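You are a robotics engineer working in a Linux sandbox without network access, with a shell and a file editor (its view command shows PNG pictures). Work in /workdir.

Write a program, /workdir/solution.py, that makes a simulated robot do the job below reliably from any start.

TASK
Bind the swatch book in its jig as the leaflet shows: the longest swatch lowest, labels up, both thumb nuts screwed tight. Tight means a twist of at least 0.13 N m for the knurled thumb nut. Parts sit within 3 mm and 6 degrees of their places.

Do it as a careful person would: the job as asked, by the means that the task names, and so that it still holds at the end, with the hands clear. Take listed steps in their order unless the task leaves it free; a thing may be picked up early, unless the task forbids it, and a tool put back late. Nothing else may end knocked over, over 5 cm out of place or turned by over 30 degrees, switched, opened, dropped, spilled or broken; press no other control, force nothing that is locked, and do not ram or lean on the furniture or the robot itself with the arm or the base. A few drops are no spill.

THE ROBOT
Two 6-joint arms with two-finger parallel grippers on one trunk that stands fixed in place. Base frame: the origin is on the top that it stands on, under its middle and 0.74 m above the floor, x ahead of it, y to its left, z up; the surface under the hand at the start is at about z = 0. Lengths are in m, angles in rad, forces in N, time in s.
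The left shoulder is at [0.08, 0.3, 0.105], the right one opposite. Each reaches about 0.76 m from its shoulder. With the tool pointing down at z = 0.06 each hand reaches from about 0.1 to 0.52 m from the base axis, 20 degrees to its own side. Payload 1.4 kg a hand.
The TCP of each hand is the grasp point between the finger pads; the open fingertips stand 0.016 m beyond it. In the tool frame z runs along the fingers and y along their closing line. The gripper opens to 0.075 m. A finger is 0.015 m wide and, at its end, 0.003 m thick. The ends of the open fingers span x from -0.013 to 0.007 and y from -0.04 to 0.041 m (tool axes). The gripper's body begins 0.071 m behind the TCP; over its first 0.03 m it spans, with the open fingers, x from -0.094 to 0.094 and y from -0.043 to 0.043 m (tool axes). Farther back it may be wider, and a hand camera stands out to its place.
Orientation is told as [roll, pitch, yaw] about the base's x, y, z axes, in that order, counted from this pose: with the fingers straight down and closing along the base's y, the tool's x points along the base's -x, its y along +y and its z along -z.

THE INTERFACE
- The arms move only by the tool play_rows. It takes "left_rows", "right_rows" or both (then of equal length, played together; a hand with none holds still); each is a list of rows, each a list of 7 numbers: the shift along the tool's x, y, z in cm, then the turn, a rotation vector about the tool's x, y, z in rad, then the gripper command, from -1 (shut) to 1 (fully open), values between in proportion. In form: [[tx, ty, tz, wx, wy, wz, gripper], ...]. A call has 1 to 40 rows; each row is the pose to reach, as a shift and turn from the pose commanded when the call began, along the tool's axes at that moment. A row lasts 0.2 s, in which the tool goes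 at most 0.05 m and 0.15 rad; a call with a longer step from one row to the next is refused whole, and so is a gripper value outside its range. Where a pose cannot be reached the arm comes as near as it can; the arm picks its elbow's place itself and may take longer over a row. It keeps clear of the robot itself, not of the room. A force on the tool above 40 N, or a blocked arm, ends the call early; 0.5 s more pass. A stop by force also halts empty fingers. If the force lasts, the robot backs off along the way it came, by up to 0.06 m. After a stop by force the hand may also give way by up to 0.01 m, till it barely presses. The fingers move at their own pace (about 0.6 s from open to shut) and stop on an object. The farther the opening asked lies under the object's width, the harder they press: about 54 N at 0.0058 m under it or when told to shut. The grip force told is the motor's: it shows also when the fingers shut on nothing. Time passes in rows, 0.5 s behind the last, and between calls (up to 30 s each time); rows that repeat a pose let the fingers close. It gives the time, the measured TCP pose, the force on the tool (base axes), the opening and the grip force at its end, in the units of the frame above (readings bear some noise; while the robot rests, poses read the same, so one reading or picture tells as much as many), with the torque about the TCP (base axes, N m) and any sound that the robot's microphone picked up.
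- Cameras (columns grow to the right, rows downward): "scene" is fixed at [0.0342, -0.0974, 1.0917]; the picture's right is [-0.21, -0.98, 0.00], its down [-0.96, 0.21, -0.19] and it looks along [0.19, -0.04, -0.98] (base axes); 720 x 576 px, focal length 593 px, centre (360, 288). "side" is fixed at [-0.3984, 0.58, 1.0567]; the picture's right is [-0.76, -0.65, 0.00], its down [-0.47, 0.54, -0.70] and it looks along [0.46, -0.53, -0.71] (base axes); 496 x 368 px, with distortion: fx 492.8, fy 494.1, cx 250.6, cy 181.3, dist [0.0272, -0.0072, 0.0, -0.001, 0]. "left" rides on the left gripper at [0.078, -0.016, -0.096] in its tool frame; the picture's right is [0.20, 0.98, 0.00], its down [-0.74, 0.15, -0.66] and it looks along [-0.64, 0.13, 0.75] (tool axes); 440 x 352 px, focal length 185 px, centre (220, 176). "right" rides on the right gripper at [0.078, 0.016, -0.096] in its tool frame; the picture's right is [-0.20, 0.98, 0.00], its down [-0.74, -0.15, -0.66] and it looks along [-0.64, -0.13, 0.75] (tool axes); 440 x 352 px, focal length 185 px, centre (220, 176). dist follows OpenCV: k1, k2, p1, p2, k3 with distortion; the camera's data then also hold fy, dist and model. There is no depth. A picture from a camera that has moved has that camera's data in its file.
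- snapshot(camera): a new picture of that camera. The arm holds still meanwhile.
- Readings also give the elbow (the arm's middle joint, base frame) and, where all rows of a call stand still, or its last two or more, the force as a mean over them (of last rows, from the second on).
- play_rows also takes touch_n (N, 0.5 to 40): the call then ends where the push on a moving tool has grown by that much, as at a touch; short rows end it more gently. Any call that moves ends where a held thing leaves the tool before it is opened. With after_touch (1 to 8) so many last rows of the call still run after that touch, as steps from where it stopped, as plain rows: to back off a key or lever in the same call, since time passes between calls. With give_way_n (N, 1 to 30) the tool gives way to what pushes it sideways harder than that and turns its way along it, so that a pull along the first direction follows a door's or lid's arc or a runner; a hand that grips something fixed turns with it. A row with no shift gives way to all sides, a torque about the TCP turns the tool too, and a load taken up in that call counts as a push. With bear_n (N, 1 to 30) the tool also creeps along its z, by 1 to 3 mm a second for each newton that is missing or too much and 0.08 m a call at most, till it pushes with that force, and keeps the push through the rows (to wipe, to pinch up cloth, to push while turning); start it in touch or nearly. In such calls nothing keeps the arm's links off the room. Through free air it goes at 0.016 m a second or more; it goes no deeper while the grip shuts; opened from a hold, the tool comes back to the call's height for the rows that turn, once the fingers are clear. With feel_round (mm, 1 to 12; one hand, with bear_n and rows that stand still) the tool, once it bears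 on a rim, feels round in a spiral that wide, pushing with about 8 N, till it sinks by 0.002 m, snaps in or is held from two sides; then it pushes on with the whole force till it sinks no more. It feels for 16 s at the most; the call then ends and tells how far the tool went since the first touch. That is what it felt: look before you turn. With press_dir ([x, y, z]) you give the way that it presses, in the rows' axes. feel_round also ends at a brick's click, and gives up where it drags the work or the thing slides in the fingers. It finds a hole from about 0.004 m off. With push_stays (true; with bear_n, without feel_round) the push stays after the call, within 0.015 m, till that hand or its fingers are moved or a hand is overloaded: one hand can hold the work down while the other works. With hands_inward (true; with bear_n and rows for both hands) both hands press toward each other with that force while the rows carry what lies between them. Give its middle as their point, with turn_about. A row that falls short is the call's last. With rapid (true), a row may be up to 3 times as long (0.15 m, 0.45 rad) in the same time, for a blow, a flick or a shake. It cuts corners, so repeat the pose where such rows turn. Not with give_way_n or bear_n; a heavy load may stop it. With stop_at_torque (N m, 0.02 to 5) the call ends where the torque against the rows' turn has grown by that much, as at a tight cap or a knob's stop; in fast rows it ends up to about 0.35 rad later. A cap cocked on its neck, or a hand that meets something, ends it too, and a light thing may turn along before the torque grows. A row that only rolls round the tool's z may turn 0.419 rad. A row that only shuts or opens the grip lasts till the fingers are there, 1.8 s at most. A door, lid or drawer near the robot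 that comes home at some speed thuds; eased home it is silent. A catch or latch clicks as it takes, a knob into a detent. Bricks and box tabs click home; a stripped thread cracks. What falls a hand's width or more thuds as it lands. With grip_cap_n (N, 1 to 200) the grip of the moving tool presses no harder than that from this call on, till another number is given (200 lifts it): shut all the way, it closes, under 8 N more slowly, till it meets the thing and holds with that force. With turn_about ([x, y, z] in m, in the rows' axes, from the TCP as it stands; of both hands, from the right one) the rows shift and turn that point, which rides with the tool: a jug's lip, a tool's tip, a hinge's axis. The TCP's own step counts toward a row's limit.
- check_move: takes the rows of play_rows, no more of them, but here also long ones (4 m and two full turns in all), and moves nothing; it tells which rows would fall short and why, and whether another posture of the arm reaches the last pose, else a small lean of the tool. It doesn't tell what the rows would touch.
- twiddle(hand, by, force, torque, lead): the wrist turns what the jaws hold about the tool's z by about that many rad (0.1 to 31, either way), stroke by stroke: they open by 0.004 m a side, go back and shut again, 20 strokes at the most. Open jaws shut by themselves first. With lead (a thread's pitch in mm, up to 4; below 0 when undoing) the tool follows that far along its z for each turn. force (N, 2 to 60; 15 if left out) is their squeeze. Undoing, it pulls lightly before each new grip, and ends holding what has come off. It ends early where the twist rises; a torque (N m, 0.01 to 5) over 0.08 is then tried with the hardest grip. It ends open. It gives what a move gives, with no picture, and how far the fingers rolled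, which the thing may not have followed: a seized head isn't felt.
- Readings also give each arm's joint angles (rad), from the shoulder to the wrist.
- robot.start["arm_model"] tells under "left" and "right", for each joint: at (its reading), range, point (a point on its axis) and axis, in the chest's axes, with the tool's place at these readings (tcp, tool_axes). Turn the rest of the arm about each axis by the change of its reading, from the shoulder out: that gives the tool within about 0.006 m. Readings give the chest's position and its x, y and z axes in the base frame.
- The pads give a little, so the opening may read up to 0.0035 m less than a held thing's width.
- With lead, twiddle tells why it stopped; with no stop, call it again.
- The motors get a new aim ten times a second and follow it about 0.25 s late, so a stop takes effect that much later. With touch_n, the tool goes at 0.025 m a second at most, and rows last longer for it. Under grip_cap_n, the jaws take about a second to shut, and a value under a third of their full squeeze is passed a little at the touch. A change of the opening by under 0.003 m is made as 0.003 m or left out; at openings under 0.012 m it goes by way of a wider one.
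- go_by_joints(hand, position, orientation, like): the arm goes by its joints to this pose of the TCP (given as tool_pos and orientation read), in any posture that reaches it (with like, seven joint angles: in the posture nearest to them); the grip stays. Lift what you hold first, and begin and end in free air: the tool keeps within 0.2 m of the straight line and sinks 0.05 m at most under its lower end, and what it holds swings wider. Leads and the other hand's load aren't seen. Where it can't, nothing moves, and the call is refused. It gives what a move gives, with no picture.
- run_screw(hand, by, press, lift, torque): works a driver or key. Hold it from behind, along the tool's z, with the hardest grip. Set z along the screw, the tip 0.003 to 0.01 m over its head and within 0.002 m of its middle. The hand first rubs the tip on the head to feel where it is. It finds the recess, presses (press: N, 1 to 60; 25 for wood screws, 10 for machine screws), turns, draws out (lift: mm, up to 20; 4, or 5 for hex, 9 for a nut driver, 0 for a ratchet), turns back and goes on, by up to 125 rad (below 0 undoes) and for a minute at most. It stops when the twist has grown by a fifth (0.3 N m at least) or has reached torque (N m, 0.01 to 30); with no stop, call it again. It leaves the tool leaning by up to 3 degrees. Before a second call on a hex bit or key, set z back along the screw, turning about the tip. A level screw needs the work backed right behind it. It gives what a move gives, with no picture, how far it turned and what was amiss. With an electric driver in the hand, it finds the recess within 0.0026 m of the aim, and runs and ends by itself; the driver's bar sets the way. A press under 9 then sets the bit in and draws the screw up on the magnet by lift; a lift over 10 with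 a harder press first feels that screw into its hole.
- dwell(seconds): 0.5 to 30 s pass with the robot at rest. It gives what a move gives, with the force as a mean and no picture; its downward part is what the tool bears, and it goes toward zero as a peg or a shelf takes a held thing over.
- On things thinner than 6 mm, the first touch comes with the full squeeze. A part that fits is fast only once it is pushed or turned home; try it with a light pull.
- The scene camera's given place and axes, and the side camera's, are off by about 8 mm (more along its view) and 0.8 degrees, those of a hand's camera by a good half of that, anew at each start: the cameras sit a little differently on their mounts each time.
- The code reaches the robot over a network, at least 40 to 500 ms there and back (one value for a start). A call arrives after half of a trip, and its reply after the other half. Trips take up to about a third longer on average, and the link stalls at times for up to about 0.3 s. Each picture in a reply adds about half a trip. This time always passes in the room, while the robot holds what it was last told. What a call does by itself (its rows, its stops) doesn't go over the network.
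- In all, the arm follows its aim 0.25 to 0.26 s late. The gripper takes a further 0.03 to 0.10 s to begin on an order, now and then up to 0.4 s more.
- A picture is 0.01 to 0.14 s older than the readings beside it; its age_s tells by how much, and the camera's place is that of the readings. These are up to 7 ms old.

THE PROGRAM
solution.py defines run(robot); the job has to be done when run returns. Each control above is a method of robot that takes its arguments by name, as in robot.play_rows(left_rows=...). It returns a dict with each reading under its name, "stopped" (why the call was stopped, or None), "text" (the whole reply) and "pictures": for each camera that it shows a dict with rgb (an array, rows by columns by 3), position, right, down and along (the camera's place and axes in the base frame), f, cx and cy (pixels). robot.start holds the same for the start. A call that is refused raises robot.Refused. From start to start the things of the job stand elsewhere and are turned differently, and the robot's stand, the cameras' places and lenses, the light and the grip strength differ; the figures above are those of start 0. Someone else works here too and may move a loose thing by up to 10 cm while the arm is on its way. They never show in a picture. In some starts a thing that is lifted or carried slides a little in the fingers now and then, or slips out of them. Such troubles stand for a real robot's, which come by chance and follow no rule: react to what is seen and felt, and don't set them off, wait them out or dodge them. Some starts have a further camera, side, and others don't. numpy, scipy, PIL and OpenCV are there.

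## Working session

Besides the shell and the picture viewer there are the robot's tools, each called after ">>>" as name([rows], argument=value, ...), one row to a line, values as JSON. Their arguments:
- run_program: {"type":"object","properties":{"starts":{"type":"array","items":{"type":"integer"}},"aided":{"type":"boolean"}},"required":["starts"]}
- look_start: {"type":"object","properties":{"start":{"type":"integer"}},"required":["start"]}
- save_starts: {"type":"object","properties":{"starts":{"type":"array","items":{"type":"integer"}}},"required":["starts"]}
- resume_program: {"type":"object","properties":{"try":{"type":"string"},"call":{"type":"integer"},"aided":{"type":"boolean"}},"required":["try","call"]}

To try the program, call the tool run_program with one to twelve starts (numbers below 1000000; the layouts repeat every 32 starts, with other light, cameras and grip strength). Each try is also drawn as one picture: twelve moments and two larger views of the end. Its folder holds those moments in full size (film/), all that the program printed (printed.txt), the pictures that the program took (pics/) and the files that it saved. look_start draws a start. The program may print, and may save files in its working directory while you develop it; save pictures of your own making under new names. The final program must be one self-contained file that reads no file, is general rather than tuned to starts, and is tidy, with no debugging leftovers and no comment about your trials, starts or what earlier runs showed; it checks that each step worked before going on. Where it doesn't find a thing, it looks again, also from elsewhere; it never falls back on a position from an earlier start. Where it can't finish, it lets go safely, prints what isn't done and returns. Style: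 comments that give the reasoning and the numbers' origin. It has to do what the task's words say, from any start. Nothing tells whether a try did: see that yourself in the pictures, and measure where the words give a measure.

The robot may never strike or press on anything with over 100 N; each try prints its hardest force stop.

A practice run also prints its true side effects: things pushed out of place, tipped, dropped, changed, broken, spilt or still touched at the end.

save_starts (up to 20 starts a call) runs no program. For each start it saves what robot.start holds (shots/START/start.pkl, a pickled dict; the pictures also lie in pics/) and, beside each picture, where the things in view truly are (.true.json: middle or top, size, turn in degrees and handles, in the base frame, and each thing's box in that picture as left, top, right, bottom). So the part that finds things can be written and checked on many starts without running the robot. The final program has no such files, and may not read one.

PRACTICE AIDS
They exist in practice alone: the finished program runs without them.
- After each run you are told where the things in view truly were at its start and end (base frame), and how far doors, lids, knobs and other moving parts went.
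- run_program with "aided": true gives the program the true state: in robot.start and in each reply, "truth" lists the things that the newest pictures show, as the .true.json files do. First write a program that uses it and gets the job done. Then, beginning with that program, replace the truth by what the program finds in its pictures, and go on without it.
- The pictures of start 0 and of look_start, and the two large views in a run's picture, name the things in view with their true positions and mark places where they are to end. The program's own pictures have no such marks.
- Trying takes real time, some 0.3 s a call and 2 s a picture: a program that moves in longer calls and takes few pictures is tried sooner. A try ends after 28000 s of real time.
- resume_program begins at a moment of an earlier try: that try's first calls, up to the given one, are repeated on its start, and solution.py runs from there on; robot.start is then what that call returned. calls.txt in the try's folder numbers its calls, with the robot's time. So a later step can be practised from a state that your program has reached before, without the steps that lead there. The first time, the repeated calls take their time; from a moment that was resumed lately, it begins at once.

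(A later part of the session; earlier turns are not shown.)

```bash
cd /workdir && cat src/room.py; sed -n 1,200p src/eyes.py
```

```text
# ---------------------------------------------------------------------------------------------- the room
FINGER = np.array([[6.6, 0, 15.8], [6.6, 3, 14.4], [0, 1.5, 14.7], [-6.1, 0, 13.6], [-6.1, 3, 13.6], [-13, 2, 6],
                   [7, 5, 4], [-4, 5, 4], [-22, 3, -4], [7, 7.5, -12], [-45, 3, -30], [7, 21, -46], [8, 25, -54]])
BODY = np.vstack([at_height(grid(np.linspace(-94, 94, 9), (-43, -21, 0, 21, 43)), -71),
                  at_height(grid((-94, 0, 94), (-43, 43)), -101), at_height(grid((60, 100), (-38, 38)), -120)])
# The robot refuses poses in which the gripper nears its own body. These balls (x, y, z, radius; left hand, camera
# first) give the same limit as its check_move does, to about 6 mm.
BALLS = np.array([[79, -19, -84, 21], [82, -16, -115, 24], [-11, 45, -63, 31], [-3, -48, -57, 26], [-89, -45, -81, 18],
                  [-101, 56, -128, 24], [-7, 38, -6, 22], [4, -37, 29, 17], [-44, 0, -166, 40]], float)


def gripper_points(opening):
    return np.vstack(Fingers(opening).both(FINGER) + [BODY])


def segment_distance(points, a, b):
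    along = np.clip((points - a) @ (b - a) / ((b - a) @ (b - a)), 0, 1)
    return np.linalg.norm(points - a - along[:, None] * (b - a), axis=1)


def robot_hulls(arms):
    """The robot as convex bodies: the pole's foot, and each arm's foot plate, links and gripper."""
    ball = 34 * np.vstack([np.eye(3), -np.eye(3), np.mgrid[-1:2:2, -1:2:2, -1:2:2].reshape(3, -1).T / 3 ** 0.5])
    hulls = [np.vstack([at_height(circle_rim(0, 0, 55, 12), 0), ball + [0, 0, 120]])]
    for arm in arms:
        places = chain(arm.side, arm.q)[1]
        joints = [places[0] * [1, 1, 0], *places[1:5]]
        hulls += [at_height(grid((-42, 42), (-104, 104)), 0) + joints[0], apply(arm.tool(), gripper_points(arm.opening))]
        hulls += [np.vstack([a + ball, b + ball]) for a, b in zip(joints, joints[1:])]
    return hulls


class Room:
    """Keeps an arm and its load off the leaflet, the wall that it leans on, the camera's pole and the robot."""

    def __init__(self, belief):
        self.belief = belief

    def gap(self, arm, q, shape):
        """The least distance to those things at the readings q, and the height of the shape's lowest point."""
        _, places, read = chain(arm.side, q)
        T = arm.tool(q)
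        points = apply(T, shape)
        links = np.vstack([np.linspace(places[2], places[3], 4), places[4], places[4] + 60 * T[:3, 2]])
        both, radius = np.vstack([points, links]), np.r_[np.zeros(len(points)), np.full(len(links), 40.0)]
        sheet = self.belief[JIG.name] @ self.belief[LEAFLET.name]
        up, across, over = apply(inv(sheet), both).T
        # The gripper's body is bulkier than its corners tell: it needs 14 mm more where it can meet the sheet.
        over -= np.clip(0.14 * up, 0, 14)
        wall = 175 - apply(inv(flat(*sheet[:3, 3], yaw_of(sheet))), both)[:, 0]
        foot = places[0] * [1, 1, 0]
        gaps = [np.minimum(np.maximum(over, np.abs(across) - LEAFLET.half), wall) - radius,
                np.hypot(*both[:, :2].T) - radius - 45, segment_distance(points, places[1], places[2]) - 30]
        gaps += [segment_distance(points * [1, side, 1], foot, places[0]) - 45 for side in (1, -1)]
        # The aims that the robot checks lead the readings by some 8 mm.
        balls, sizes = apply(read, BALLS[:, :3] * [1, arm.side, 1]), BALLS[:, 3] + 8
        gaps += [distance - sizes for distance in (
            segment_distance(balls, foot, foot + [0, 0, 64]) - 41, segment_distance(balls, places[1], places[2]) - 21,
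            np.linalg.norm(balls - places[1], axis=1) - 38, segment_distance(balls * [1, -1, 1], foot, places[0]) - 80,
            np.hypot(*balls[:, :2].T) - 55)]
        return min(map(np.min, gaps)), points[:, 2].min()

    def allows(self, arm, q, shape, spare=0.06):
        return margin(q) > spare and self.gap(arm, q, shape)[0] > 8

    def lifted(self, arm, q, shape, floor):
        """q raised till the shape is above the floor: straight up while the wrist allows it, then by the shoulder."""
        for _ in range(30):
            short = floor - self.gap(arm, q, shape)[1]
            if short < 0.5:
                break
            higher = inverse(arm.side, raised(forward(arm.side, q), min(short, 12)))
            q = higher if margin(higher) > min(margin(q), 0.08) - 1e-3 else arm.sunk(q, -min(short + 1, 12))
        return q

    def route(self, arm, a, b, shape, floor):
        """Readings to pass on the way from a to b."""
        least, floor = np.min([(14, floor), self.gap(arm, a, shape), self.gap(arm, b, shape)], axis=0) - [2, 3]

        def free(*stops):
            for p, q in zip(stops, stops[1:]):
                for r in np.linspace(p, q, 3 + int(np.abs((q - p) * [3, 3, 3, 2, 2, 1]).max() / 0.12)):
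                    gap, height = self.gap(arm, r, shape)
                    if gap < least or height < floor:
                        return False
            return True

        if free(a, b):
            return [b]
        rng = np.random.default_rng(0)
        for tries in range(400):
            wide = min(tries / 60, 1)
            vias = [a + (b - a) * np.clip(share + wide * rng.normal(0, 0.5, 6), 0, 1) for share in ([0.5], [0.2, 0.8])[tries % 2]]
            vias = [q - SHOULDER * rng.uniform(0.05, 0.2 + 0.3 * wide) + wide * rng.normal(0, 0.15, 6) for q in vias]
            if min(map(margin, vias)) > 0.05 and free(a, *vias, b):
                return vias + [b]
        raise Trouble('no free way for the arm')


class Table:
    """What the scene picture shows of the table top, on a grid of 4 mm."""

    XS, YS = np.arange(0, 720, 4.0), np.arange(-720, 720, 4.0)

    def __init__(self, view, camera):
        uv = view.pixel(apply(inv(camera), at_height(grid(self.XS, self.YS), 0)))
        tints = lookup(view.tints, uv).reshape(len(self.XS), len(self.YS), 3)
        window = np.ones((3, 3), np.uint8)
        even = (cv2.dilate(tints, window) - cv2.erode(tints, window)).max(2) < 0.14
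        grey = (np.abs(tints - [-0.05, 0, 0]) < [0.4, 0.07, 0.09]).all(2)
        bare = np.pad(even & grey & view.shows(uv).reshape(even.shape), 1)
        distance = 4 * cv2.distanceTransform(bare.astype(np.uint8), cv2.DIST_L2, 5)[1:-1, 1:-1]
        # Only the largest patch is the table: a small one may be the top of something grey.
        _, patches = cv2.connectedComponents((distance > 6).astype(np.uint8))
        self.distance = distance * (patches == np.bincount(patches[patches > 0], minlength=2).argmax())
        self.coloured = (np.abs(tints - [-0.1, 0, 0]) > [0.6, 0.1, 0.14]).any(2).astype(np.float32)

    def at(self, image, points):
        return lookup(image, (points[..., 1::-1] - [self.YS[0], self.XS[0]]) / 4)


# ---------------------------------------------------------------------------------------------- what is where
def find_near(view, part, T, S, slack, least=0.45):
    """Fits a part that is believed at T (camera frame, covariance S) but may be off by slack along its own axes."""
    own = np.kron(np.eye(2), T[:3, :3])
    wide = 1.5 * S + own @ np.diag(slack ** 2) @ own.T
    rng = np.random.default_rng(0)
    draws = rng.multivariate_normal(np.zeros(6), wide, 1500) * np.linspace(0, 1.4, 1500)[:, None] ** 0.5
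    poses = np.tile(T, (len(draws), 1, 1))
    poses[:, :3, :3] = Rotation.from_rotvec(draws[:, 3:]).as_matrix() @ T[:3, :3]
    poses[:, :3, 3] += draws[:, :3]
    spread = np.minimum(np.sqrt(np.diag(own.T @ wide @ own)), sigmas(5, 4, 0.07, 0.07))
    scores, poses = climb(view, part, poses[np.argsort(-score(view, part, poses, 5.0))[:6]], spread)
    fits = [Fit(view, part, start, T, wide) for start in (T, poses[0])]
    fit = max(fits, key=lambda fit: fit.agree)
    if fit.agree:
        fit.score = score(view, part, fit.T[None], 2.5)[0]
        note('  find', part.name, 'score', scores[0], fit.score, 'agree', fits[0].agree, fits[1].agree, 'off', own.T @ difference(fit.T, T) * [1, 1, 1, 100, 100, 100])  # dev
    # Shadows and like colours can take an edge away; the part is still there if its colours and marks fit well.
    return fit if fit.agree > 0.3 and fit.score > (least if fit.agree > 0.5 else max(least, 0.6)) else None


def find_nut(view, nut, T, S):
    """A nut may stand on a face or lie on its side, turned any way. Gives the nut as it lies and its fit, or None."""
    def trial(shape, yaw):
        fit = find_near(view, shape, T @ flat(0, 0, 0, yaw), S, sigmas(7, 1, 0, 0.2) * shape.freedom + 0.001)
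        # Only a clearly better fit overrules what was believed.
        return fit.agree + 0.15 * (shape is nut) if fit else 0, shape, fit

    trials = [trial(nut, 0)]
    if trials[0][0] < 0.95:
        trials += [trial(nut.upright, 0)] + [trial(NutOnSide(nut.upright), k * pi / 6) for k in range(6)]
    agree, shape, fit = max(trials, key=lambda entry: entry[0])
    return shape, (fit if agree > 0.7 else None)


def ink(view, part, T, points, aside, share):
    """How much these points of a card's face stand out from the face beside them; None if they are not in sight."""
    uv = view.pixel(apply(T, [at_height(points, part.thick), at_height(points + aside, part.thick)]))
    shown = view.shows(uv).all(0)
    if shown.mean() < 0.7:
        return None
    return np.quantile(np.linalg.norm(np.subtract(*lookup(view.tints, uv)), axis=1)[shown], 1 - share)


def word(view, part, T):
    """How much darker the word on a swatch's label is than the margins 3.5 mm to either side; None if it can't be read."""
    xs = part.x0 + np.arange(1, 13, 0.5)
    uv = view.pixel(apply(T, at_height(grid(xs, np.arange(-19, -2)), part.thick))).reshape(len(xs), -1, 2)
    if view.shows(uv).mean() < 0.9 or np.linalg.norm(uv[-1, 0] - uv[0, 0]) < 6:
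        return None
    across = lookup(view.tints, uv)[..., 0].mean(1)
    return ((across[:-14] + across[14:]) / 2 - across[7:-7]).max()


def shows_bore(view, face):
    """Whether the face of a nut, at this pose in the camera's frame, is darker in its middle than all round."""
    middle, ring = (lookup(view.tints, view.pixel(apply(face, at_height(circle_rim(0, 0, r, 12), 0))))[:, 0] for r in (0.8, 5.5))
    note('  bore', np.percentile(ring, 20) - middle.mean())  # dev
    return np.percentile(ring, 20) - middle.mean() > 0.15


def posture(view, part, T):
    """Reads from its print or bore which way up a part lies. Gives it as it lies, and whether its ends are swapped."""
    if isinstance(part, NutOnSide):
        x, y, z = inv(T)[:3, 3]
        face = T @ pose(rot_y(pi / 2), (np.sign(x) * part.x1, 0, part.half))
        return part, abs(x) > 0.4 * hypot(y, z) and shows_bore(view, face) != (x > 0)
    if part in NUTS:
        return part.face_down() if not part.tip and shows_bore(view, T @ flat(0, 0, part.thick)) else part, False
    if part.print and not part.tip:
        # White on a colour stands out by 0.23 or more, and a bare back by 0.13 at most. On the white swatch only the
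        # word stands out, by 0.1 or more, and the weave by 0.04 at most.
        contrast, least = (word(view, part, T), 0.07) if part.pale else (ink(view, part, T, *part.print), 0.18)
        note('  ink', contrast)  # dev
        if contrast is not None and contrast < least:
            return part.face_down(), False
    if part is HEADER:
        ends = [ink(view, part, T @ flat(0, 0, 0, yaw), *part.print_ends) for yaw in (0, pi)]
        note('  ends', ends[0], ends[1])  # dev
        return part, None not in ends and ends[1] > ends[0] + 0.1
    return part, False


# The height of a part's underside, and the standard deviations of that height and of its tilt.
Level = namedtuple('Level', 'z sigma tilt')


class Overview:
    """The fixed camera. Like an arm, it gives views, its pose, and the names of what that pose depends on."""

    names = ['scene']

    def __init__(self, robot, belief):
        self.robot, self.belief, self.greys = robot, belief, []

    def camera(self):
        return self.belief['scene']

    def view(self):
        return View(self.robot.snapshot(camera='scene')['pictures']['scene'], self.greys)


class World:
    """Where the parts are: lying about, in a hand or in the book."""

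    def __init__(self, belief):
        self.belief = belief
        self.lying, self.bound, self.misses, self.lost, self.rest = [], [], [], set(), None
        # Parts that may lie on others, the uppermost last. The white swatch has no slot on the rests.
        self.strays = [SWATCHES[-1]]

    def level(self, count=None):
        """Height of the book's top, or of its first parts, over the board's underside."""
        return sum(part.thick for part in self.bound[:count] if part not in NUTS)

    def post(self, nut):
        """The post that the nut is on, or the next free one."""
        nuts = [part for part in self.bound if part in NUTS]
        return HOLES[nuts.index(nut) if nut in nuts else len(nuts)]

    def hide_nuts(self, view, book):
        for nut in NUTS:
            if nut in self.bound:
                view.hide(book @ flat(*self.post(nut), self.level()), nut.corners(POST_TOP - self.level() + nut.thick), 1)

    def hide_brass(self, view, book):
        """Leaves out what could be taken for a loose nut: the posts, their nuts and the book's orange and yellow steps."""
        self.hide_nuts(view, book)
        for x, y in HOLES if self.bound else ():
            view.hide(book @ flat(x, y, POST_TOP), [[0, 0, 0], [0, 0, self.level() - POST_TOP]], 2)
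        if SWATCHES[5] in self.bound:
            steps = np.minimum(SWATCHES[4].corners(2 * SWATCHES[4].thick), [SWATCHES[6].x0, np.inf, np.inf])
            view.hide(book @ flat(0, 0, self.level(5)), steps, 1)

    def miss(self, part):
        self.misses.append((part, self.belief[part.name][:2, 3]))
        self.lose(part)

    def lose(self, part):
        if part in self.lying:
            self.lying.remove(part)
        self.lost.add(part)
        self.strays = [other for other in self.strays if other != part] + [part.upright]

    def where(self, name):
        """The book's and the leaflet's poses are kept in the jig's frame, so that they follow when that is corrected."""
        return self.belief[JIG.name] @ self.belief[name] if name in ('book', LEAFLET.name) else self.belief[name]

    def seen_by(self, eye, name):
        return inv(eye.camera()) @ self.where(name)

    def sight(self, eye, name):
        """What predicts a thing's pose in a camera's frame, and the entries of the belief that this depends on."""
        return (lambda: self.seen_by(eye, name)), eye.names + [name] + [JIG.name] * (name == 'book')

    def refine(self, eye, view, part):
        T, S = self.belief.spread(*self.sight(eye, part.name))
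        fit = Fit(view, part, T, T, S, (2, 1.5, 1.5))
        if fit.agree > 0.4:
            self.belief.learn(*self.sight(eye, part.name), fit)

    def find_jig(self, eye, view, least_score):
        # The task puts the scene camera's errors at 8 mm, more along its view, and 0.8 degrees.
        self.belief.restart('scene', view.T, sigmas(10, 14, 0.016, 0.016))
        found = search(view, view.T, JIG, 0)
        if not found or found[0][0] < least_score:
            return False
        T = found[0][1]
        T = flat(*T[:2, 3], 0, (yaw_of(T) + pi / 2) % pi - pi / 2)
        self.belief.restart(JIG.name, T, sigmas(40, 0.2, 0.001, 0.3))
        self.refine(eye, view, JIG)
        self.belief.restart('book', BOOK_IN_JIG, np.zeros(6))
        # The leaflet stands behind the jig, and its pose is kept in the jig's frame.
        jig = self.seen_by(eye, JIG.name)
        starts = np.array([jig @ flat(x, y, 0, yaw) @ LEAFLET.SLANT
                           for x, y in grid(range(140, 260, 10), range(-120, 121, 10)) for yaw in np.arange(-3, 4) * 0.03])
        sheet = starts[score(view, LEAFLET, starts, 8.0).argmax()]
        axes = np.kron(np.eye(2), jig[:3, :3])
        fit = Fit(view, LEAFLET, sheet, sheet, axes @ np.diag(sigmas(10, 0.1, 0.001, 0.05) ** 2) @ axes.T, (6, 5, 4, 3))
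        self.belief.restart(LEAFLET.name, inv(jig) @ (fit.T if fit.agree else sheet), np.zeros(6))
        note('jig', found[0][0], self.belief[JIG.name][:3, 3], yaw_of(T), 'leaflet', self.belief[LEAFLET.name][:3, 3])  # dev
        return True

    def candidates(self, eye, view, part, on_others):
        """Places at which the view may show the part, each with its score, and its height and how unsure that is.

        What is known is left out of the view, unless the part may have fallen on it."""
        view, book = copy(view), self.where('book')
        view.hidden = view.hidden.copy()
        view.hide(self.seen_by(eye, LEAFLET.name), LEAFLET.corners())
        if part in NUTS:
            self.hide_brass(view, self.seen_by(eye, 'book'))
        for other in self.lying:
            if not on_others or np.linalg.norm(np.subtract(other.colours[0], part.colours[0])) < 0.35:
                view.hide(self.seen_by(eye, other.name), other.corners(POST_TOP if other is BOARD else None), 1)
        on_book_too = bool(self.bound) and on_others and (part not in NUTS or STRIP in self.bound)
        if self.bound and not on_book_too:
            view.hide(self.seen_by(eye, 'book'), BOARD.corners(POST_TOP), 1)
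```

```bash
cd /workdir && sed -n 200,380p src/eyes.py; cat src/dev.py
```

```text
            view.hide(self.seen_by(eye, 'book'), BOARD.corners(POST_TOP), 1)
        if part in self.strays:
            low = Level(0 if part in NUTS else 7, 7, 0.12)
        else:
            low = Level(0 if part in NUTS or part is BOARD else REST_TOP, 0.3, 0.003)
        searches = [(part, low, None)]
        if part is STRIP and not on_others:
            # Bright metal looks like many things, so the strip is first sought on the rest that it shares with the header.
            searches = [(part, low, self.rest)] * (self.rest is not None)
        if part.name in self.belief.mean:
            searches.append((part, low, self.belief[part.name][:3, 3]))
        if part in NUTS and on_others:
            searches.append((part.glinting(view.glare), low, None))
        if on_book_too:
            searches.append((part, Level(JIG_TOP + (self.level() + POST_TOP) / 2, 20, 0.2), book[:3, 3]))
        for shape, level, around in searches:
            for fits, T in search(view, eye.camera(), shape, level.z, around):
                if (on_book_too and BOARD.bears(book, part, T)) == (level is not low):
                    yield fits - 0.1 * (shape is not part), T, level

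    def find_on_table(self, eye, view, part, on_others, least_shown, least_score):
        """Searches the whole table for the part, and counts it as lying at the best place if that is good enough."""
        camera, found = eye.camera(), []
        for fits, T, level in self.candidates(eye, view, part, on_others):
            if view.shows(view.pixel(apply(inv(camera) @ T, at_height(part.rim, 0)))).mean() >= least_shown:
                # A place where the hand has looked in vain counts for less, one near the last known for more.
                fits -= 0.2 * (1 - 0.5 ** self.missed_at(part, T))
                if part.name in self.belief.mean:
                    fits += 0.15 * np.exp(-np.sum((T - self.belief[part.name])[:2, 3] ** 2) / 150 ** 2) - 0.05
                found.append((fits, T, level))
        fits, T, level = max(found, key=lambda entry: entry[0], default=(0, np.eye(4), None))
        note('scene', eye.names[0], part.name, fits, T[:3, 3], yaw_of(T))  # dev
        if fits < least_score:
            return
        if part.name not in self.belief.mean:
            # Should the part get lost, what merely looks like it now must not be taken for it then.
            for other, U, _ in found:
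                if other > 0.55 and not self.missed_at(part, U) and not part.covers(T, apply(U, at_height(part.face, 0)), 0).any():
                    self.misses.append((part, U[:2, 3]))
            self.rest = T[:2, 3] if part is HEADER else self.rest
        place, yaw = T[:3, 3], yaw_of(T)
        if level.z < JIG_TOP and JIG.bears(self.belief[JIG.name], part, T):
            level = Level(JIG_TOP + 2, 2.5, level.tilt)
            place = place + (camera[:3, 3] - place) * (level.z - place[2]) / (camera[2, 3] - place[2])
        if not part.two_ended:
            # From so far, the header and the strip are taken to lie the way round that they last did.
            was = yaw_of(self.belief.mean.get(part.name, self.belief[JIG.name]))
            yaw = was + (yaw - was + pi / 2) % pi - pi / 2
        self.belief.restart(part.name, flat(*place[:2], level.z, yaw), sigmas(40, level.sigma, level.tilt, 0.3) * part.freedom)
        self.refine(eye, view, part)
        # The hand does not see the far end of a long swatch, but a white label on a colour shows even from here.
        readable = part in self.lost and part in SWATCHES and not part.pale
        self.lying.append(posture(view, part, self.seen_by(eye, part.name))[0] if readable else part)

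    def missed_at(self, part, T):
        """How often the part has been sought in vain within 25 mm of T."""
        return sum(other == part and np.linalg.norm(T[:2, 3] - at) < 25 for other, at in self.misses)

    def as_it_lies(self, part):
        return self.lying[self.lying.index(part)]

    def overlap(self, a, b, room):
        A, B = self.belief[a.name], self.belief[b.name]
        return b.covers(B, apply(A, at_height(a.rim, 0)), room).any() or a.covers(A, apply(B, at_height(b.rim, 0)), room).any()

    def lies_on(self, part):
        """A stray part that has to go before this one can be lifted or, for the jig, before it can be used."""
        later = self.strays[self.strays.index(part) + 1:] if part in self.strays else self.strays
        return next((other for other in later[::-1] if other in self.lying and self.overlap(other, part, 3)), None)

    def in_the_way(self, part, points):
        """What these points of the gripper would meet: the jig with the book in it, or else a lying part."""
        things = [(JIG, self.belief[JIG.name])]
        things += [(other, self.where('book') @ flat(0, 0, self.level(count))) for count, other in enumerate(self.bound)
                   if other not in NUTS]
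        for other, T in things + [(other, self.belief[other.name]) for other in self.lying if other != part]:
            heights = apply(inv(T), points)[:, 2]
            # The fingertips reach a little under a card, and heights err: what it lies on must not count.
            met = other.covers(T, points, 2) & (heights < other.thick - 4)
            if other == BOARD:
                met |= POSTS.covers(T, points, 12) & (heights < POST_TOP + 6)
            if met.any():
                return other if other in self.lying else JIG
        return None

    def hide_strays(self, arm, view, part):
        for other in self.strays:
            if other != part and other in self.lying:
                view.hide(self.seen_by(arm, other.name), other.corners())

    def see_lying(self, arm, part):
        view = arm.view()
        predict, names = self.sight(arm, part.name)
        T, S = self.belief.spread(predict, names)
        if part in NUTS:
            self.hide_brass(view, self.seen_by(arm, 'book'))
            seen, fit = find_nut(view, part, T, S)
        else:
            # A card that has fallen may lean on the edge of a rest or of the book.
            slacks = [sigmas(7, 2, 0.02, 0.08)] + [sigmas(10, 8, 0.25, 0.2)] * (part in self.lost)
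            # The strip scores 0.7 or more, and white labels or the rim of a shadow that pass for it up to 0.64.
            least = 0.66 - 0.05 * self.missed_at(part, self.belief[part.name]) if part == STRIP else 0.45
            fits = [fit for slack in slacks if (fit := find_near(view, part, T, S, slack, least))]
            seen, fit = part, max(fits, key=lambda fit: fit.agree + 0.1 * (fit is fits[0]), default=None)
        if not fit:
            self.miss(part)
            raise Trouble(f'the {part.name} is not where it was')
        seen, swapped = posture(view, seen, fit.T) if part in self.lost or part is HEADER else (seen, False)
        if seen is not part or swapped or not self.belief.learn(predict, names, fit):
            note('  moved', self.belief.surprise)  # dev
            fit.T = fit.T @ flat(0, 0, 0, pi * swapped)
            self.belief.restart(part.name, arm.camera() @ fit.T, sigmas(20, 8, 0.1, 0.3) * seen.freedom)
            self.belief.learn(predict, names, fit)
        if seen is not part or swapped:
            self.lying[self.lying.index(part)] = seen
            note('POSTURE', part.name, type(seen).__name__, seen.tip, swapped, level=0)  # dev
            raise Trouble(f'the {part.name} lies another way than it seemed')

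    def see_held(self, arm, view):
        """Measures how the part sits in the fingers, where it may have slid or swung."""
        def predict():
            return inv(self.belief[arm.mount]) @ self.belief['held']

        part, names = arm.held, [arm.mount, 'held']
        self.belief.loosen('held', [0.12, 0.03, 0.08, 0.0005, 0.003, 0.0005])
        slack = np.array([3, 0.3, 2, 0.006, 0.06, 0.006])
        fit = find_near(view, part, *self.belief.spread(predict, names), slack)
        fit = fit or find_near(view, part, *self.belief.spread(predict, names), 4 * slack)
        if fit and fit.agree > 0.5 and not self.belief.learn(predict, names, fit, 16):
            note('  slid', self.belief.surprise)  # dev
            self.belief.loosen('held', slack)
            self.belief.learn(predict, names, fit, np.inf)
        note('  held', self.belief['held'][:3, 3], rotvec(self.belief['held'][:3, :3] @ DOWN) * 100, self.belief.surprise)  # dev
        for hull in part.hulls():
            view.hide(predict(), hull, 3)
        return fit is not None

    def see_book(self, arm, view):
        """Places the hand against the jig, and the posts in the jig."""
        predict, names = self.sight(arm, 'book')
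        self.hide_nuts(view, predict())
        shown = view.hidden.copy()
        self.hide_strays(arm, view, JIG)
        if self.bound:
            for hull in BOARD.hulls():
                view.hide(predict(), hull, 2)
            for count, part in enumerate(self.bound[1:len(STACK) + 1], 1):
                view.hide(predict() @ flat(0, 0, self.level(count)), part.corners(), 3)
        jig = self.sight(arm, JIG.name)
        # A held part leaves too little of the jig in sight for a search, but its long sides still place the hand.
        fit = find_near(view, JIG, *self.belief.spread(*jig), sigmas(1, 1, 0.005, 0.005), 0 if arm.held else 0.45)
        seen = bool(fit) and fit.agree > 0.5 and self.belief.learn(*jig, fit)
        if not seen and fit and fit.agree > 0.8:
            # So clear a sight of the jig is right, and it is the arm that stands further off than its model allows.
            self.belief.loosen(arm.jitter, 3 * arm.JITTER)
            seen = self.belief.learn(*jig, fit)
        note('  jig', seen, self.belief.surprise)  # dev
        view.hidden = shown
        if self.bound and not arm.held:
            T, S = self.belief.spread(predict, names)
            shape = Posts(self.level())
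            fit = Fit(view, shape, T, T, S + np.diag(sigmas(0.5, 0.3, 0.002, 0.01) ** 2), (3, 2, 1.5))
            if fit.agree > 0.5:
                self.belief.learn(predict, names, fit)
            if fit.agree: note('  posts', fit.agree, self.belief.surprise, difference(self.belief['book'], BOOK_IN_JIG) * [1, 1, 1, 100, 100, 100])  # dev
        return seen

    def see_in_place(self, arm, view, part):
        """Whether the part lies on top of the book, or the board in the jig."""
        T, S = self.belief.spread(*self.sight(arm, 'book'))
        T = T @ flat(0, 0, self.level())
        fit = find_near(view, part, T, S, sigmas(1.5, 2, 0.03, 0.03))
        off = difference(inv(T) @ fit.T, np.eye(4)) if fit else np.full(6, 99.0)
        note('  in place', part.name, 'off', off * [1, 1, 1, 100, 100, 100])  # dev
        # A board that has missed its seat lies 6 mm higher, or tilts by 0.032 rad with one end on a fence. A card can
        # only be on both posts or far off, but a dark one's far end is hard to tell from the dark one under it.
        if part is BOARD:
            return (np.abs(off) < [3.5, 3.5, 2.5, 0.035, 0.023, 0.035]).all()
        return (np.abs(off) < sigmas(5, 9, 0.1, 0.08)).all() and off[2] < (POST_TOP - self.level()) / 2


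# dev hooks
import pickle, time, traceback, zlib
NOTES, VIEWS, CALLS, STATES = [], [], [], {}
def fmt(x):
    if isinstance(x, (np.ndarray, list, tuple)): return '[' + ' '.join(fmt(v) for v in np.ravel(x)) + ']'
    if isinstance(x, (float, np.floating)): return f'{x:.2f}' if abs(x) < 2 else f'{x:.1f}'
    return str(x)
def note(*a, level=1):
    NOTES.append((level, len(CALLS), ' '.join(map(fmt, a))))
def keep_view(view):
    VIEWS.append((len(CALLS), view.trace))
ALL = [BOARD] + STACK + NUTS
def pack(x, job):
    if isinstance(x, Part): return ('#part', (ALL.index(x), 0 if x is x.upright else 1 if isinstance(x, NutOnSide) else 2))
    if isinstance(x, Table): return ('#table', x.__dict__)
    if isinstance(x, Arm): return ('#arm', job.arms.index(x))
    if isinstance(x, (list, tuple, set)): return type(x)(pack(v, job) for v in x)
    if isinstance(x, dict): return {k: pack(v, job) for k, v in x.items() if k not in ('robot', 'belief', 'room', 'world', 'arms', 'overview', 'pictures', 'truth', 'sweeps')}
    return x
def unpack(x, job):
    if isinstance(x, tuple) and len(x) == 2 and isinstance(x[0], str) and x[0] == '#table':
        t = Table.__new__(Table); t.__dict__.update(x[1]); return t
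    if isinstance(x, tuple) and len(x) == 2 and isinstance(x[0], str) and x[0] == '#part' and isinstance(x[1], tuple):
        part = ALL[x[1][0]]; return (lambda: part, lambda: NutOnSide(part), part.face_down)[x[1][1]]()
    if isinstance(x, tuple) and len(x) == 2 and isinstance(x[0], str) and x[0][0] == '#': return (ALL if x[0] == '#part' else job.arms)[x[1]]
    if isinstance(x, (list, tuple, set)): return type(x)(unpack(v, job) for v in x)
    if isinstance(x, dict): return {k: unpack(v, job) for k, v in x.items()}
    return x
BASE = [0]
def checkpoint(job, part):
    STATES[ALL.index(part) if isinstance(part, Part) else part] = (BASE[0] + len(CALLS), zlib.compress(pickle.dumps([pack(o.__dict__, job) for o in (job, job.belief, job.world, *job.arms)])))
def restore(robot, blob):
    state = pickle.loads(zlib.decompress(blob)); robot.start = state[3]['reply']; job = Job(robot)
    for o, d in zip((job, job.belief, job.world, *job.arms), state): o.__dict__.update(unpack(d, job))
    return job
class Recorder:
    def __init__(s, robot): s.r = robot; s.start = robot.start; s.Refused = robot.Refused
    def __getattr__(s, name):
        def call(**kw):
            try: reply = getattr(s.r, name)(**kw)
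            except s.r.Refused as e:
                CALLS.append((name, kw, {'refused': str(e)})); raise
            CALLS.append((name, kw, {k: ({c: {a: b for a, b in p.items() if a != 'rgb'} for c, p in v.items()} if k == 'pictures' else v) for k, v in reply.items()}))
            return reply
        return call
real_run = run
def run(robot):
    try: real_run(Recorder(robot))
    except Exception:
        note('CRASH', traceback.format_exc()[-700:], level=0)
    finally:
        start = {k: v for k, v in robot.start.items() if k != 'pictures'}
        pickle.dump(dict(start=start, calls=CALLS, states=STATES, notes=NOTES, views=[(n, [(t[0].__class__.__name__,) + t[1:] for t in tr]) for n, tr in VIEWS]), open('log.pkl', 'wb'))
        open('notes.txt', 'w').write('\n'.join(f'{l} {n} {t}' for l, n, t in NOTES) + '\n')
        print('calls', len(CALLS), 'troubles', sum(t.startswith('TROUBLE') for _, _, t in NOTES), [t[-150:] for _, _, t in NOTES if t.startswith('CRASH')])
```

```bash
cd /workdir && sed -n 1,380p src/job.py
```

```text
# ---------------------------------------------------------------------------------------------- the job
CARRY_GRIP = 25
# The fingers slip on the knurl at 0.006 to 0.009 N m for each newton of grip, so the grip limits the twist: the light
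# one can't force a thread that has started badly, and the firm one gives at least twice what the task asks.
LIGHT_GRIP, FIRM_GRIP, TIGHT = 12, 50, 0.13
# The thread's pitch, and how far the post's tip enters a nut before the thread takes.
PITCH, LEAD_IN = 1.0, 2.0
PARKED = 2.35
DRAG = 50
# Holes and jig leave about 1 mm of play all round, so tries on a lattice of 1.5 mm miss no place. The nearest come
# first, and lengthwise ones before sideways ones, as that is where the camera errs most.
PECKS = sorted(((1.5 * i + 0.75 * (j % 2), 1.3 * j) for i in range(-3, 4) for j in range(-2, 3)),
               key=lambda peck: hypot(peck[0] - 0.1, 1.3 * peck[1] + 0.1))[:14]


Picking = namedtuple('Picking', 'cost arm grasp slant direct obstacle')


def grasps(part):
    """Poses of the tool in the part's frame, each with a cost: upright and between the holes is best."""
    for turn in part.turns:
        for pitch in np.radians((0, -10, 10, -20, 20, -30, 30) + ((-36, 36) if part.tip else (-42,))):
            R = rot_z(turn) @ rot_y(pitch) @ DOWN
            pad, lowest = R @ [0, 0, 12], (FINGER @ R.T)[:, 2].min()
            for rank, x in enumerate(part.grips):
                yield pose(R, (x - pad[0], -pad[1], -part.reach_below - lowest)), 4 * pitch ** 2 + 0.25 * rank


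def slants(part, G):
    """The pads set a nut square to them, so the hand may come at it leaning sideways: these turns, each with a cost."""
    yield np.eye(4), 0
    for angle in (-0.2, 0.2) if part in NUTS else ():
        middle = flat(0, 0, part.thick / 2)
        yield middle @ pose(rot(angle * np.cross(G[:3, 1], [0, 0, 1]))) @ inv(middle), 1.5


def stance(part, G):
    """How to set down a part that lies the wrong way up, so that it topples on to its usual footprint.

    It is None if the grasp G does not allow that, because the hand would meet the table."""
    points = np.vstack([at_height(part.rim, 0), at_height(part.rim, part.thick)])
    for axis in (G[:3, 1], -G[:3, 1]):
        R, way = rot(part.tip * axis), np.cross(axis, [0, 0, 1])
        foot = min(points @ R.T, key=lambda point: point[2])
        T = pose(R, way * ((points @ way).min() - foot @ way) - [0, 0, foot[2]])
        heights = apply(T @ G, gripper_points(opening_for(part)))[:, 2]
        if heights.min() > 1 and heights[-len(BODY):].min() > 12 and (way[0] > 0.9 or not isinstance(part, NutOnSide)):
            return T
    return None


UPRIGHT = next(grasps(NUTS[0]))[0]


def turn_of(tool):
    return yaw_of(tool @ pose(DOWN))


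def strain(q):
    """A cost that grows as a joint nears the end of its range, and as the elbow straightens or folds: stretched out
    the arm moves in jerks, and folded its gripper comes near its own foot."""
    return 4 * max(0.25 - margin(q), 0) + 6 * max(-0.72 - q[2], 0) + 4 * max(q[2] - 0.75, 0)


def opening_for(part):
    return min(part.widths[0] + 15, 75)


def holds(arm, part):
    # The pads give by up to 3.5 mm.
    return any(-4 < arm.opening - width < 2 for width in part.widths)


class Job:
    def __init__(self, robot):
        self.robot, self.belief = robot, Belief()
        self.arms = [Arm(robot, self.belief, name) for name in ('left', 'right')]
        self.overview, self.room, self.world = Overview(robot, self.belief), Room(self.belief), World(self.belief)
        self.table, self.failed, self.sweeps, self.tight = None, [], {}, []
        self.rehearsed, self.origin, self.fallen = (None, None), None, None
        self.turned, self.free_twists, self.hindered = 0.0, [], []

    # ------------------------------------------------------------------------------------------ getting about
    def shape(self, arm, part=None, in_hand=None):
        """Points on the gripper and on what it holds, in the tool's frame."""
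        if part is None and arm.held:
            part, in_hand = arm.held, self.belief['held']
        if part is None:
            return gripper_points(arm.opening)
        return np.vstack([gripper_points(opening_for(part)), apply(in_hand, at_height(part.rim[::4], 0))])

    def reach(self, arm, T):
        q = arm.solve(T)
        if margin(q) < 0.02:
            raise Trouble(f'the {arm.name} arm cannot take up the pose')
        return q

    def travel(self, arm, q):
        """Takes the arm over everything to a place above q; the other arm goes out of the way first."""
        for other in self.arms:
            if other is not arm:
                self.park(other)
        if arm.parked:
            arm.parked = False
            arm.anchor()
            arm.go(arm.tucked(arm.q[0]), 1.5)
            arm.go(self.tucked_near(arm, q), 1.5)
        shape = self.shape(arm)
        # The posts are the tallest thing within reach, till a nut sits on one.
        floor = JIG_TOP + POST_TOP + 6 + NUTS[0].thick * (STRIP in self.world.bound) + min(2.5 * arm.doubt(q), 30)
        start, end = (self.room.lifted(arm, at, shape, floor) for at in (arm.q, q))
        if np.abs(start - arm.q).max() > 0.01:
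            arm.go(self.room.lifted(arm, arm.q, shape, self.room.gap(arm, arm.q, shape)[1] + 12), 0.5, True)
            arm.go(start)
        for stop in self.room.route(arm, start, end, shape, floor):
            arm.go(stop, 1.0 if arm.held else 1.4)

    @staticmethod
    def tucked_near(arm, q):
        # Further inwards than 0.6 rad the tucked wrist would come near the camera's pole.
        return arm.tucked(arm.side * max(arm.side * q[0], -0.6))

    def park(self, arm, bearing=PARKED):
        """Swings the arm aside, out of the scene camera's view and the other arm's way."""
        if arm.parked == bearing:
            return
        if arm.parked or JIG.name not in self.belief.mean:
            arm.anchor()
            arm.go(arm.tucked(arm.q[0]), 1.5)
        else:
            self.travel(arm, self.tucked_near(arm, arm.q))
        arm.parked = True
        arm.go(arm.tucked(arm.side * bearing), 1.5)
        if bearing == PARKED:
            arm.go(arm.polar(arm.side * bearing, 380, 160, -0.2), 1.5)
        arm.parked = bearing

    def look_round(self, eye):
        """A view of the table in which the robot itself is left out."""
        view = eye.view()
        if JIG.name in self.belief.mean:
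            for hull in robot_hulls(arm for arm in self.arms if arm is not eye):
                view.hide(inv(eye.camera()), hull)
        return view

    def survey(self, needed):
        """Finds the parts whose places are unknown, or at least the needed one.

        The arms hide some of the table, and from any one place a part may glint white. So the arms shift for more
        looks, and their own cameras look too. In a second round even a poor likeness is worth a visit by the hand."""
        world = self.world
        for least_score, least_shown in ((0.58, 0.7), (0.42, 0.3)):
            for bearing in (PARKED, 1.5, 0.4, -0.6):
                for arm in self.arms:
                    self.park(arm, bearing)
                if JIG.name not in self.belief.mean and not world.find_jig(self.overview, self.overview.view(), least_score):
                    continue
                view = self.look_round(self.overview)
                if bearing == PARKED or self.table is None:
                    self.table = Table(view, self.overview.camera())
                    for part in SEARCH_ORDER:
                        if part not in world.lying + world.bound:
                            world.find_on_table(self.overview, view, part, part.name in self.belief.mean, 0.75, 0.58)
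                for eye in [self.overview] + self.arms * (bearing != PARKED):
                    if needed not in world.lying:
                        world.lose(needed)
                        seen = view if eye is self.overview else self.look_round(eye)
                        world.find_on_table(eye, seen, needed, True, least_shown, least_score)
                if needed in world.lying:
                    return
        raise Trouble(f'the {needed.name} is nowhere to be seen')

    # ------------------------------------------------------------------------------------------ planning
    def book(self):
        return self.world.where('book')

    def sweep(self, arm, nut):
        """The first and the last turn of the widest clockwise stroke that the hand can make about the nut's post."""
        if (arm, nut) not in self.sweeps:
            turns = np.arange(64) * -pi / 32
            qs = [arm.solve(self.book() @ flat(*self.world.post(nut), POST_TOP - 3, turn) @ UPRIGHT, 1) for turn in turns]
            free = [self.room.allows(arm, q, gripper_points(40), 0.07) for q in qs]
            runs = [(next(n for n in range(64) if not free[(k + n) % 64]), turns[k]) for k in range(64)]
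            count, first = max(runs)
            self.sweeps[arm, nut] = first, first - max(count - 1, 0) * pi / 32
        return self.sweeps[arm, nut]

    def span(self, arm, nut):
        first, last = self.sweep(arm, nut)
        return first - last

    def binding(self, arm, part, G):
        """The cost of binding the part from the grasp G, and its pose over the book; None if it can't be done.

        For a part that lies the wrong way up it is the cost of tipping it over."""
        if part.tip:
            T = stance(part, G)
            return None if T is None else (1 + 2 * (T @ G)[2, 2], T)
        if part in NUTS:
            if G[2, 2] > -cos(0.08) or self.span(arm, part) < 0.7:
                return None
            place = flat(*self.world.post(part), POST_TOP, self.sweep(arm, part)[0] - turn_of(G))
            return 0.4 * (4.2 - self.span(arm, part)), place
        # The domed pin begins to guide the board a little above the fences.
        place = flat(0, 0, FENCE + 1.2 if part is BOARD else POST_TOP)
        qs = [arm.solve(self.book() @ T @ G, 1) for T in (place, flat(0, 0, self.world.level()))]
        if all(self.room.allows(arm, q, self.shape(arm, part, inv(G))) for q in qs):
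            return max(map(strain, qs)), place
        return None

    def pickings(self, part):
        """The ways to pick the part up, best first. A direct one needs no second grasp on the way to the book."""
        options, lies, fingers = [], self.belief[part.name], gripper_points(opening_for(part))
        for arm in self.arms:
            spare = 0.06 + 0.4 * min(arm.unsure(), 0.15)
            for G, lean in grasps(part):
                for slant, cost in slants(part, G):
                    q = arm.solve(lies @ slant @ G, 1)
                    if not self.room.allows(arm, q, fingers, spare) or not self.room.allows(arm, arm.sunk(q, -35), fingers, 0.02):
                        continue
                    points = apply(lies @ slant @ G, fingers)
                    obstacle = self.world.in_the_way(part, points)
                    binding = self.binding(arm, part, G)
                    cost += lean + strain(q) + (lean + binding[0] if binding else 3 + 3 * bool(part.tip))
                    cost += 20 * bool(obstacle) + 5 * (obstacle is JIG) + 0.1 * bool(arm.parked)
                    # Beside a part on the table the fingertips may land on a rest.
                    low = points[points[:, 2] < REST_TOP - 3]
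                    cost += 3 * self.table.at(self.table.coloured, low).mean() if len(low) else 0
                    for other, r, before in self.failed:
                        cost += 1.5 * (other is arm) * np.exp(-(np.abs(q - r).max() / 0.3) ** 2)
                        cost += 1.5 * np.exp(-(min(np.linalg.norm(points[0] - tip) for tip in before) / 10) ** 2)
                    options.append(Picking(cost, arm, G, slant, bool(binding), obstacle))
        return sorted(options, key=lambda option: option.cost)

    def free_spot(self, arm, part, G, standing):
        """A bare place on the table to set the part down in this stance, from which one of the arms can take it on."""
        after = part if part.tip and standing[2, 2] == 1 else part.upright
        ends = [(2 * cost + binding[0], other, H) for other in self.arms for H, cost in grasps(after)
                if (binding := self.binding(other, after, H))]
        ends = sorted(ends, key=lambda end: end[0])[:24]
        hand = apply(standing @ G, gripper_points(opening_for(part)))
        outline = at_height(np.vstack([part.rim[::2, :2], part.face, hand[-len(BODY):][hand[-len(BODY):, 2] < 25, :2]]), 0)
        middles, options = grid(np.arange(120, 520, 20), np.arange(-560, 561, 20)), []
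        known = [(other, self.belief[other.name]) for other in self.world.lying + [JIG] if other != part]
        for yaw in np.arange(24) * pi / 12:
            points = (outline @ rot_z(yaw).T)[None] + at_height(middles, 0)[:, None]
            room = self.table.at(self.table.distance, points).min(1)
            for other, T in known:
                room[other.covers(T, points.reshape(-1, 3), 14).reshape(len(middles), -1).any(1)] = 0
            for middle, free in zip(middles[room > 12], room[room > 12]):
                T = flat(*middle, 0, yaw)
                q = arm.solve(T @ standing @ G, 0)
                if margin(q) > 0.08:
                    cost = strain(q) + (24 if part.tip else 8) / free + np.linalg.norm(middle - self.book()[:2, 3]) / 600
                    onward = [(end + strain(r), other, r) for end, other, H in ends if margin(r := other.solve(T @ H, 0)) > 0.08]
                    options += [(cost + end, T, q, other, r) for end, other, r in onward]
        for _, T, q, other, r in sorted(options, key=lambda option: option[0])[:3000]:
            if (self.room.allows(arm, q, self.shape(arm, part, inv(G))) and self.room.allows(other, r, gripper_points(75), 0.13)
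                    and not self.world.in_the_way(part, apply(T, hand))):
                return T
        return None

    # ------------------------------------------------------------------------------------------ fine moves
    def approach(self, arm, goal, frame, guides, gaps, look, tolerance):
        """Brings a frame that rides with the tool to gaps[-1] above its goal, so that the shoulder alone lands it there.

        The big joints stick and then jump by millimetres. So the wrist takes out the last error, and the landing
        is left to one joint while friction holds the other five."""
        def miss(q):
            lean = np.where(SHOULDER, 1, arm.lean)
            for _ in range(3):
                off = apply(inv(goal()) @ arm.tool(q, lean) @ frame(), guides) - guides
                q = arm.sunk(q, off[:, 2].mean())
            return off[:, :2].ravel()

        def step_to(gap):
            arm.go(arm.sunk(self.reach(arm, goal() @ inv(frame())), -gap), 0.6)

        for gap in gaps:
            step_to(gap)
            look()
        for _ in range(3):
            moved_by = np.abs(miss(arm.q)).max()
            for _ in range(10):
                error, height = miss(arm.q), self.height(arm, goal(), frame())
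                note('  trim', error, 'h', height)  # dev
                if height < gaps[-1] - 4.5:
                    self.sink(arm, goal(), frame(), -gaps[-1])
                    continue
                if np.abs(error).max() < tolerance:
                    break
                slope = np.array([miss(arm.q + 0.01 * way) - error for way in np.eye(6)[3:]]).T / 0.01
                step = np.linalg.solve(slope.T @ slope + 20 * np.eye(3), -slope.T @ error)
                if np.abs(step[:2]).max() > 0.025 or height > 2 * gaps[-1]:
                    step_to(gaps[-1])
                    continue
                wanted = np.abs(step) * np.abs(slope).max(0) > 0.45 * tolerance
                step += arm.backlash()[3:] * (np.sign(step) - arm.lean[3:])
                arm.nudge(np.r_[0, 0, 0, wanted * np.clip(step, -0.016, 0.016)])
            if moved_by < max(tolerance, 1.2):
                break
            look()
        if np.abs(miss(arm.q)).max() > 4:
            raise Trouble(f'the {arm.name} arm does not come to rest where it should')

    @staticmethod
    def height(arm, goal, frame):
        return (inv(goal) @ arm.tool() @ frame)[2, 3]

    def sink(self, arm, goal, frame, depth):
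        """Lowers the frame by the shoulder to depth under its goal; tells how far it fell short. The arm gives
        about 0.6 N a millimetre, so meeting something on the way is gentle."""
        drop = self.height(arm, goal, frame) + depth
        arm.go(arm.sunk(arm.q, drop), 0.3, drop > 0)
        return self.height(arm, goal, frame) + depth

    def straight(self, arm, T, pace):
        """Moves the tool along a straight line."""
        now = arm.tool()
        arm.go(self.reach(arm, T), pace, True, self.reach(arm, moved(now, difference(T, now) / 2)))

    # ------------------------------------------------------------------------------------------ handling
    def pick(self, part, way):
        arm, G, fingers = way.arm, way.slant @ way.grasp, gripper_points(opening_for(part))
        pad = flat(*(G @ [0, 0, 12, 1])[:2], 0)
        frame = inv(G) @ pad

        def goal():
            return self.belief[part.name] @ pad

        def look():
            self.world.see_lying(arm, part)

        # Till this way of picking has worked, it counts as one that failed.
        T = self.belief[part.name] @ G
        self.failed.append((arm, self.reach(arm, T), apply(T, [tip[0] for tip in Fingers(opening_for(part)).both(FINGER)])))
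        self.travel(arm, self.failed[-1][1])
        arm.open(opening_for(part))
        look()
        if self.world.in_the_way(part, apply(self.belief[part.name] @ G, fingers)):
            self.give_up(part, f'there is no room for the fingers beside the {part.name}')
        guides = np.zeros((1, 3)) if part in NUTS else at_height(HOLES, 0)
        self.approach(arm, goal, lambda: frame, guides, (part.thick + 28, part.thick + 8), look, 1.2)
        short = self.sink(arm, goal(), frame, 0)
        if short > 1:
            short = self.sink(arm, goal(), frame, short) - short
        note('  down, short', short)  # dev
        # A finger that has landed on a rest's low plate slides off it as the fingers close.
        if short > (4 if part in NUTS else 7):
            self.give_up(part, f'the fingers meet something beside the {part.name}')
        arm.shut(CARRY_GRIP)
        note('  shut', arm.opening, arm.reply[arm.name + '_grasp_force'])  # dev
        if not holds(arm, part):
            arm.open(opening_for(part))
            self.give_up(part, f'the fingers missed the {part.name}')
        # The fingers centre the part and turn it square to them, but they leave its tilt as it is.
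        held, square = inv(arm.tool()) @ self.belief[part.name] @ way.slant, way.grasp[:3, :3]
        turn = rotvec(held[:3, :3] @ square)
        held = pose(rot(turn - held[:3, 2] * (held[:3, 2] @ turn)) @ square.T, held[:3, 3] * [1, 0, 1])
        self.belief.restart('held', held, np.array([0.8, 0.4, 0.8, 0.008, 0.02, 0.01 * part.freedom[5]]))
        arm.held, self.origin = part, self.belief[part.name]
        self.world.lying.remove(part)
        self.hindered.clear()
        self.look_at_held(arm)

    def give_up(self, part, why):
        self.hindered.append(part)
        raise Trouble(why)

    def drag(self, part):
        """Draws a part that the fingers can't get round towards the bare table, with their tips on its face."""
        self.survey(part)
        lies = self.belief[part.name]
        rim, normals = apply(lies, at_height(part.rim, 0)), at_height(part.rim[:, 2:], 0) @ lies[:3, :3].T
        bare = np.mean([self.table.at(self.table.distance, rim + out * normals) > 0 for out in (15, 25, 35)], axis=0)
        # Where all sides are alike, it goes towards the robot.
        way = (bare @ normals / len(rim) - 0.05 * lies[:3, 3] / np.linalg.norm(lies[:3, 3])) * [1, 1, 0]
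        way *= DRAG / np.linalg.norm(way)
```

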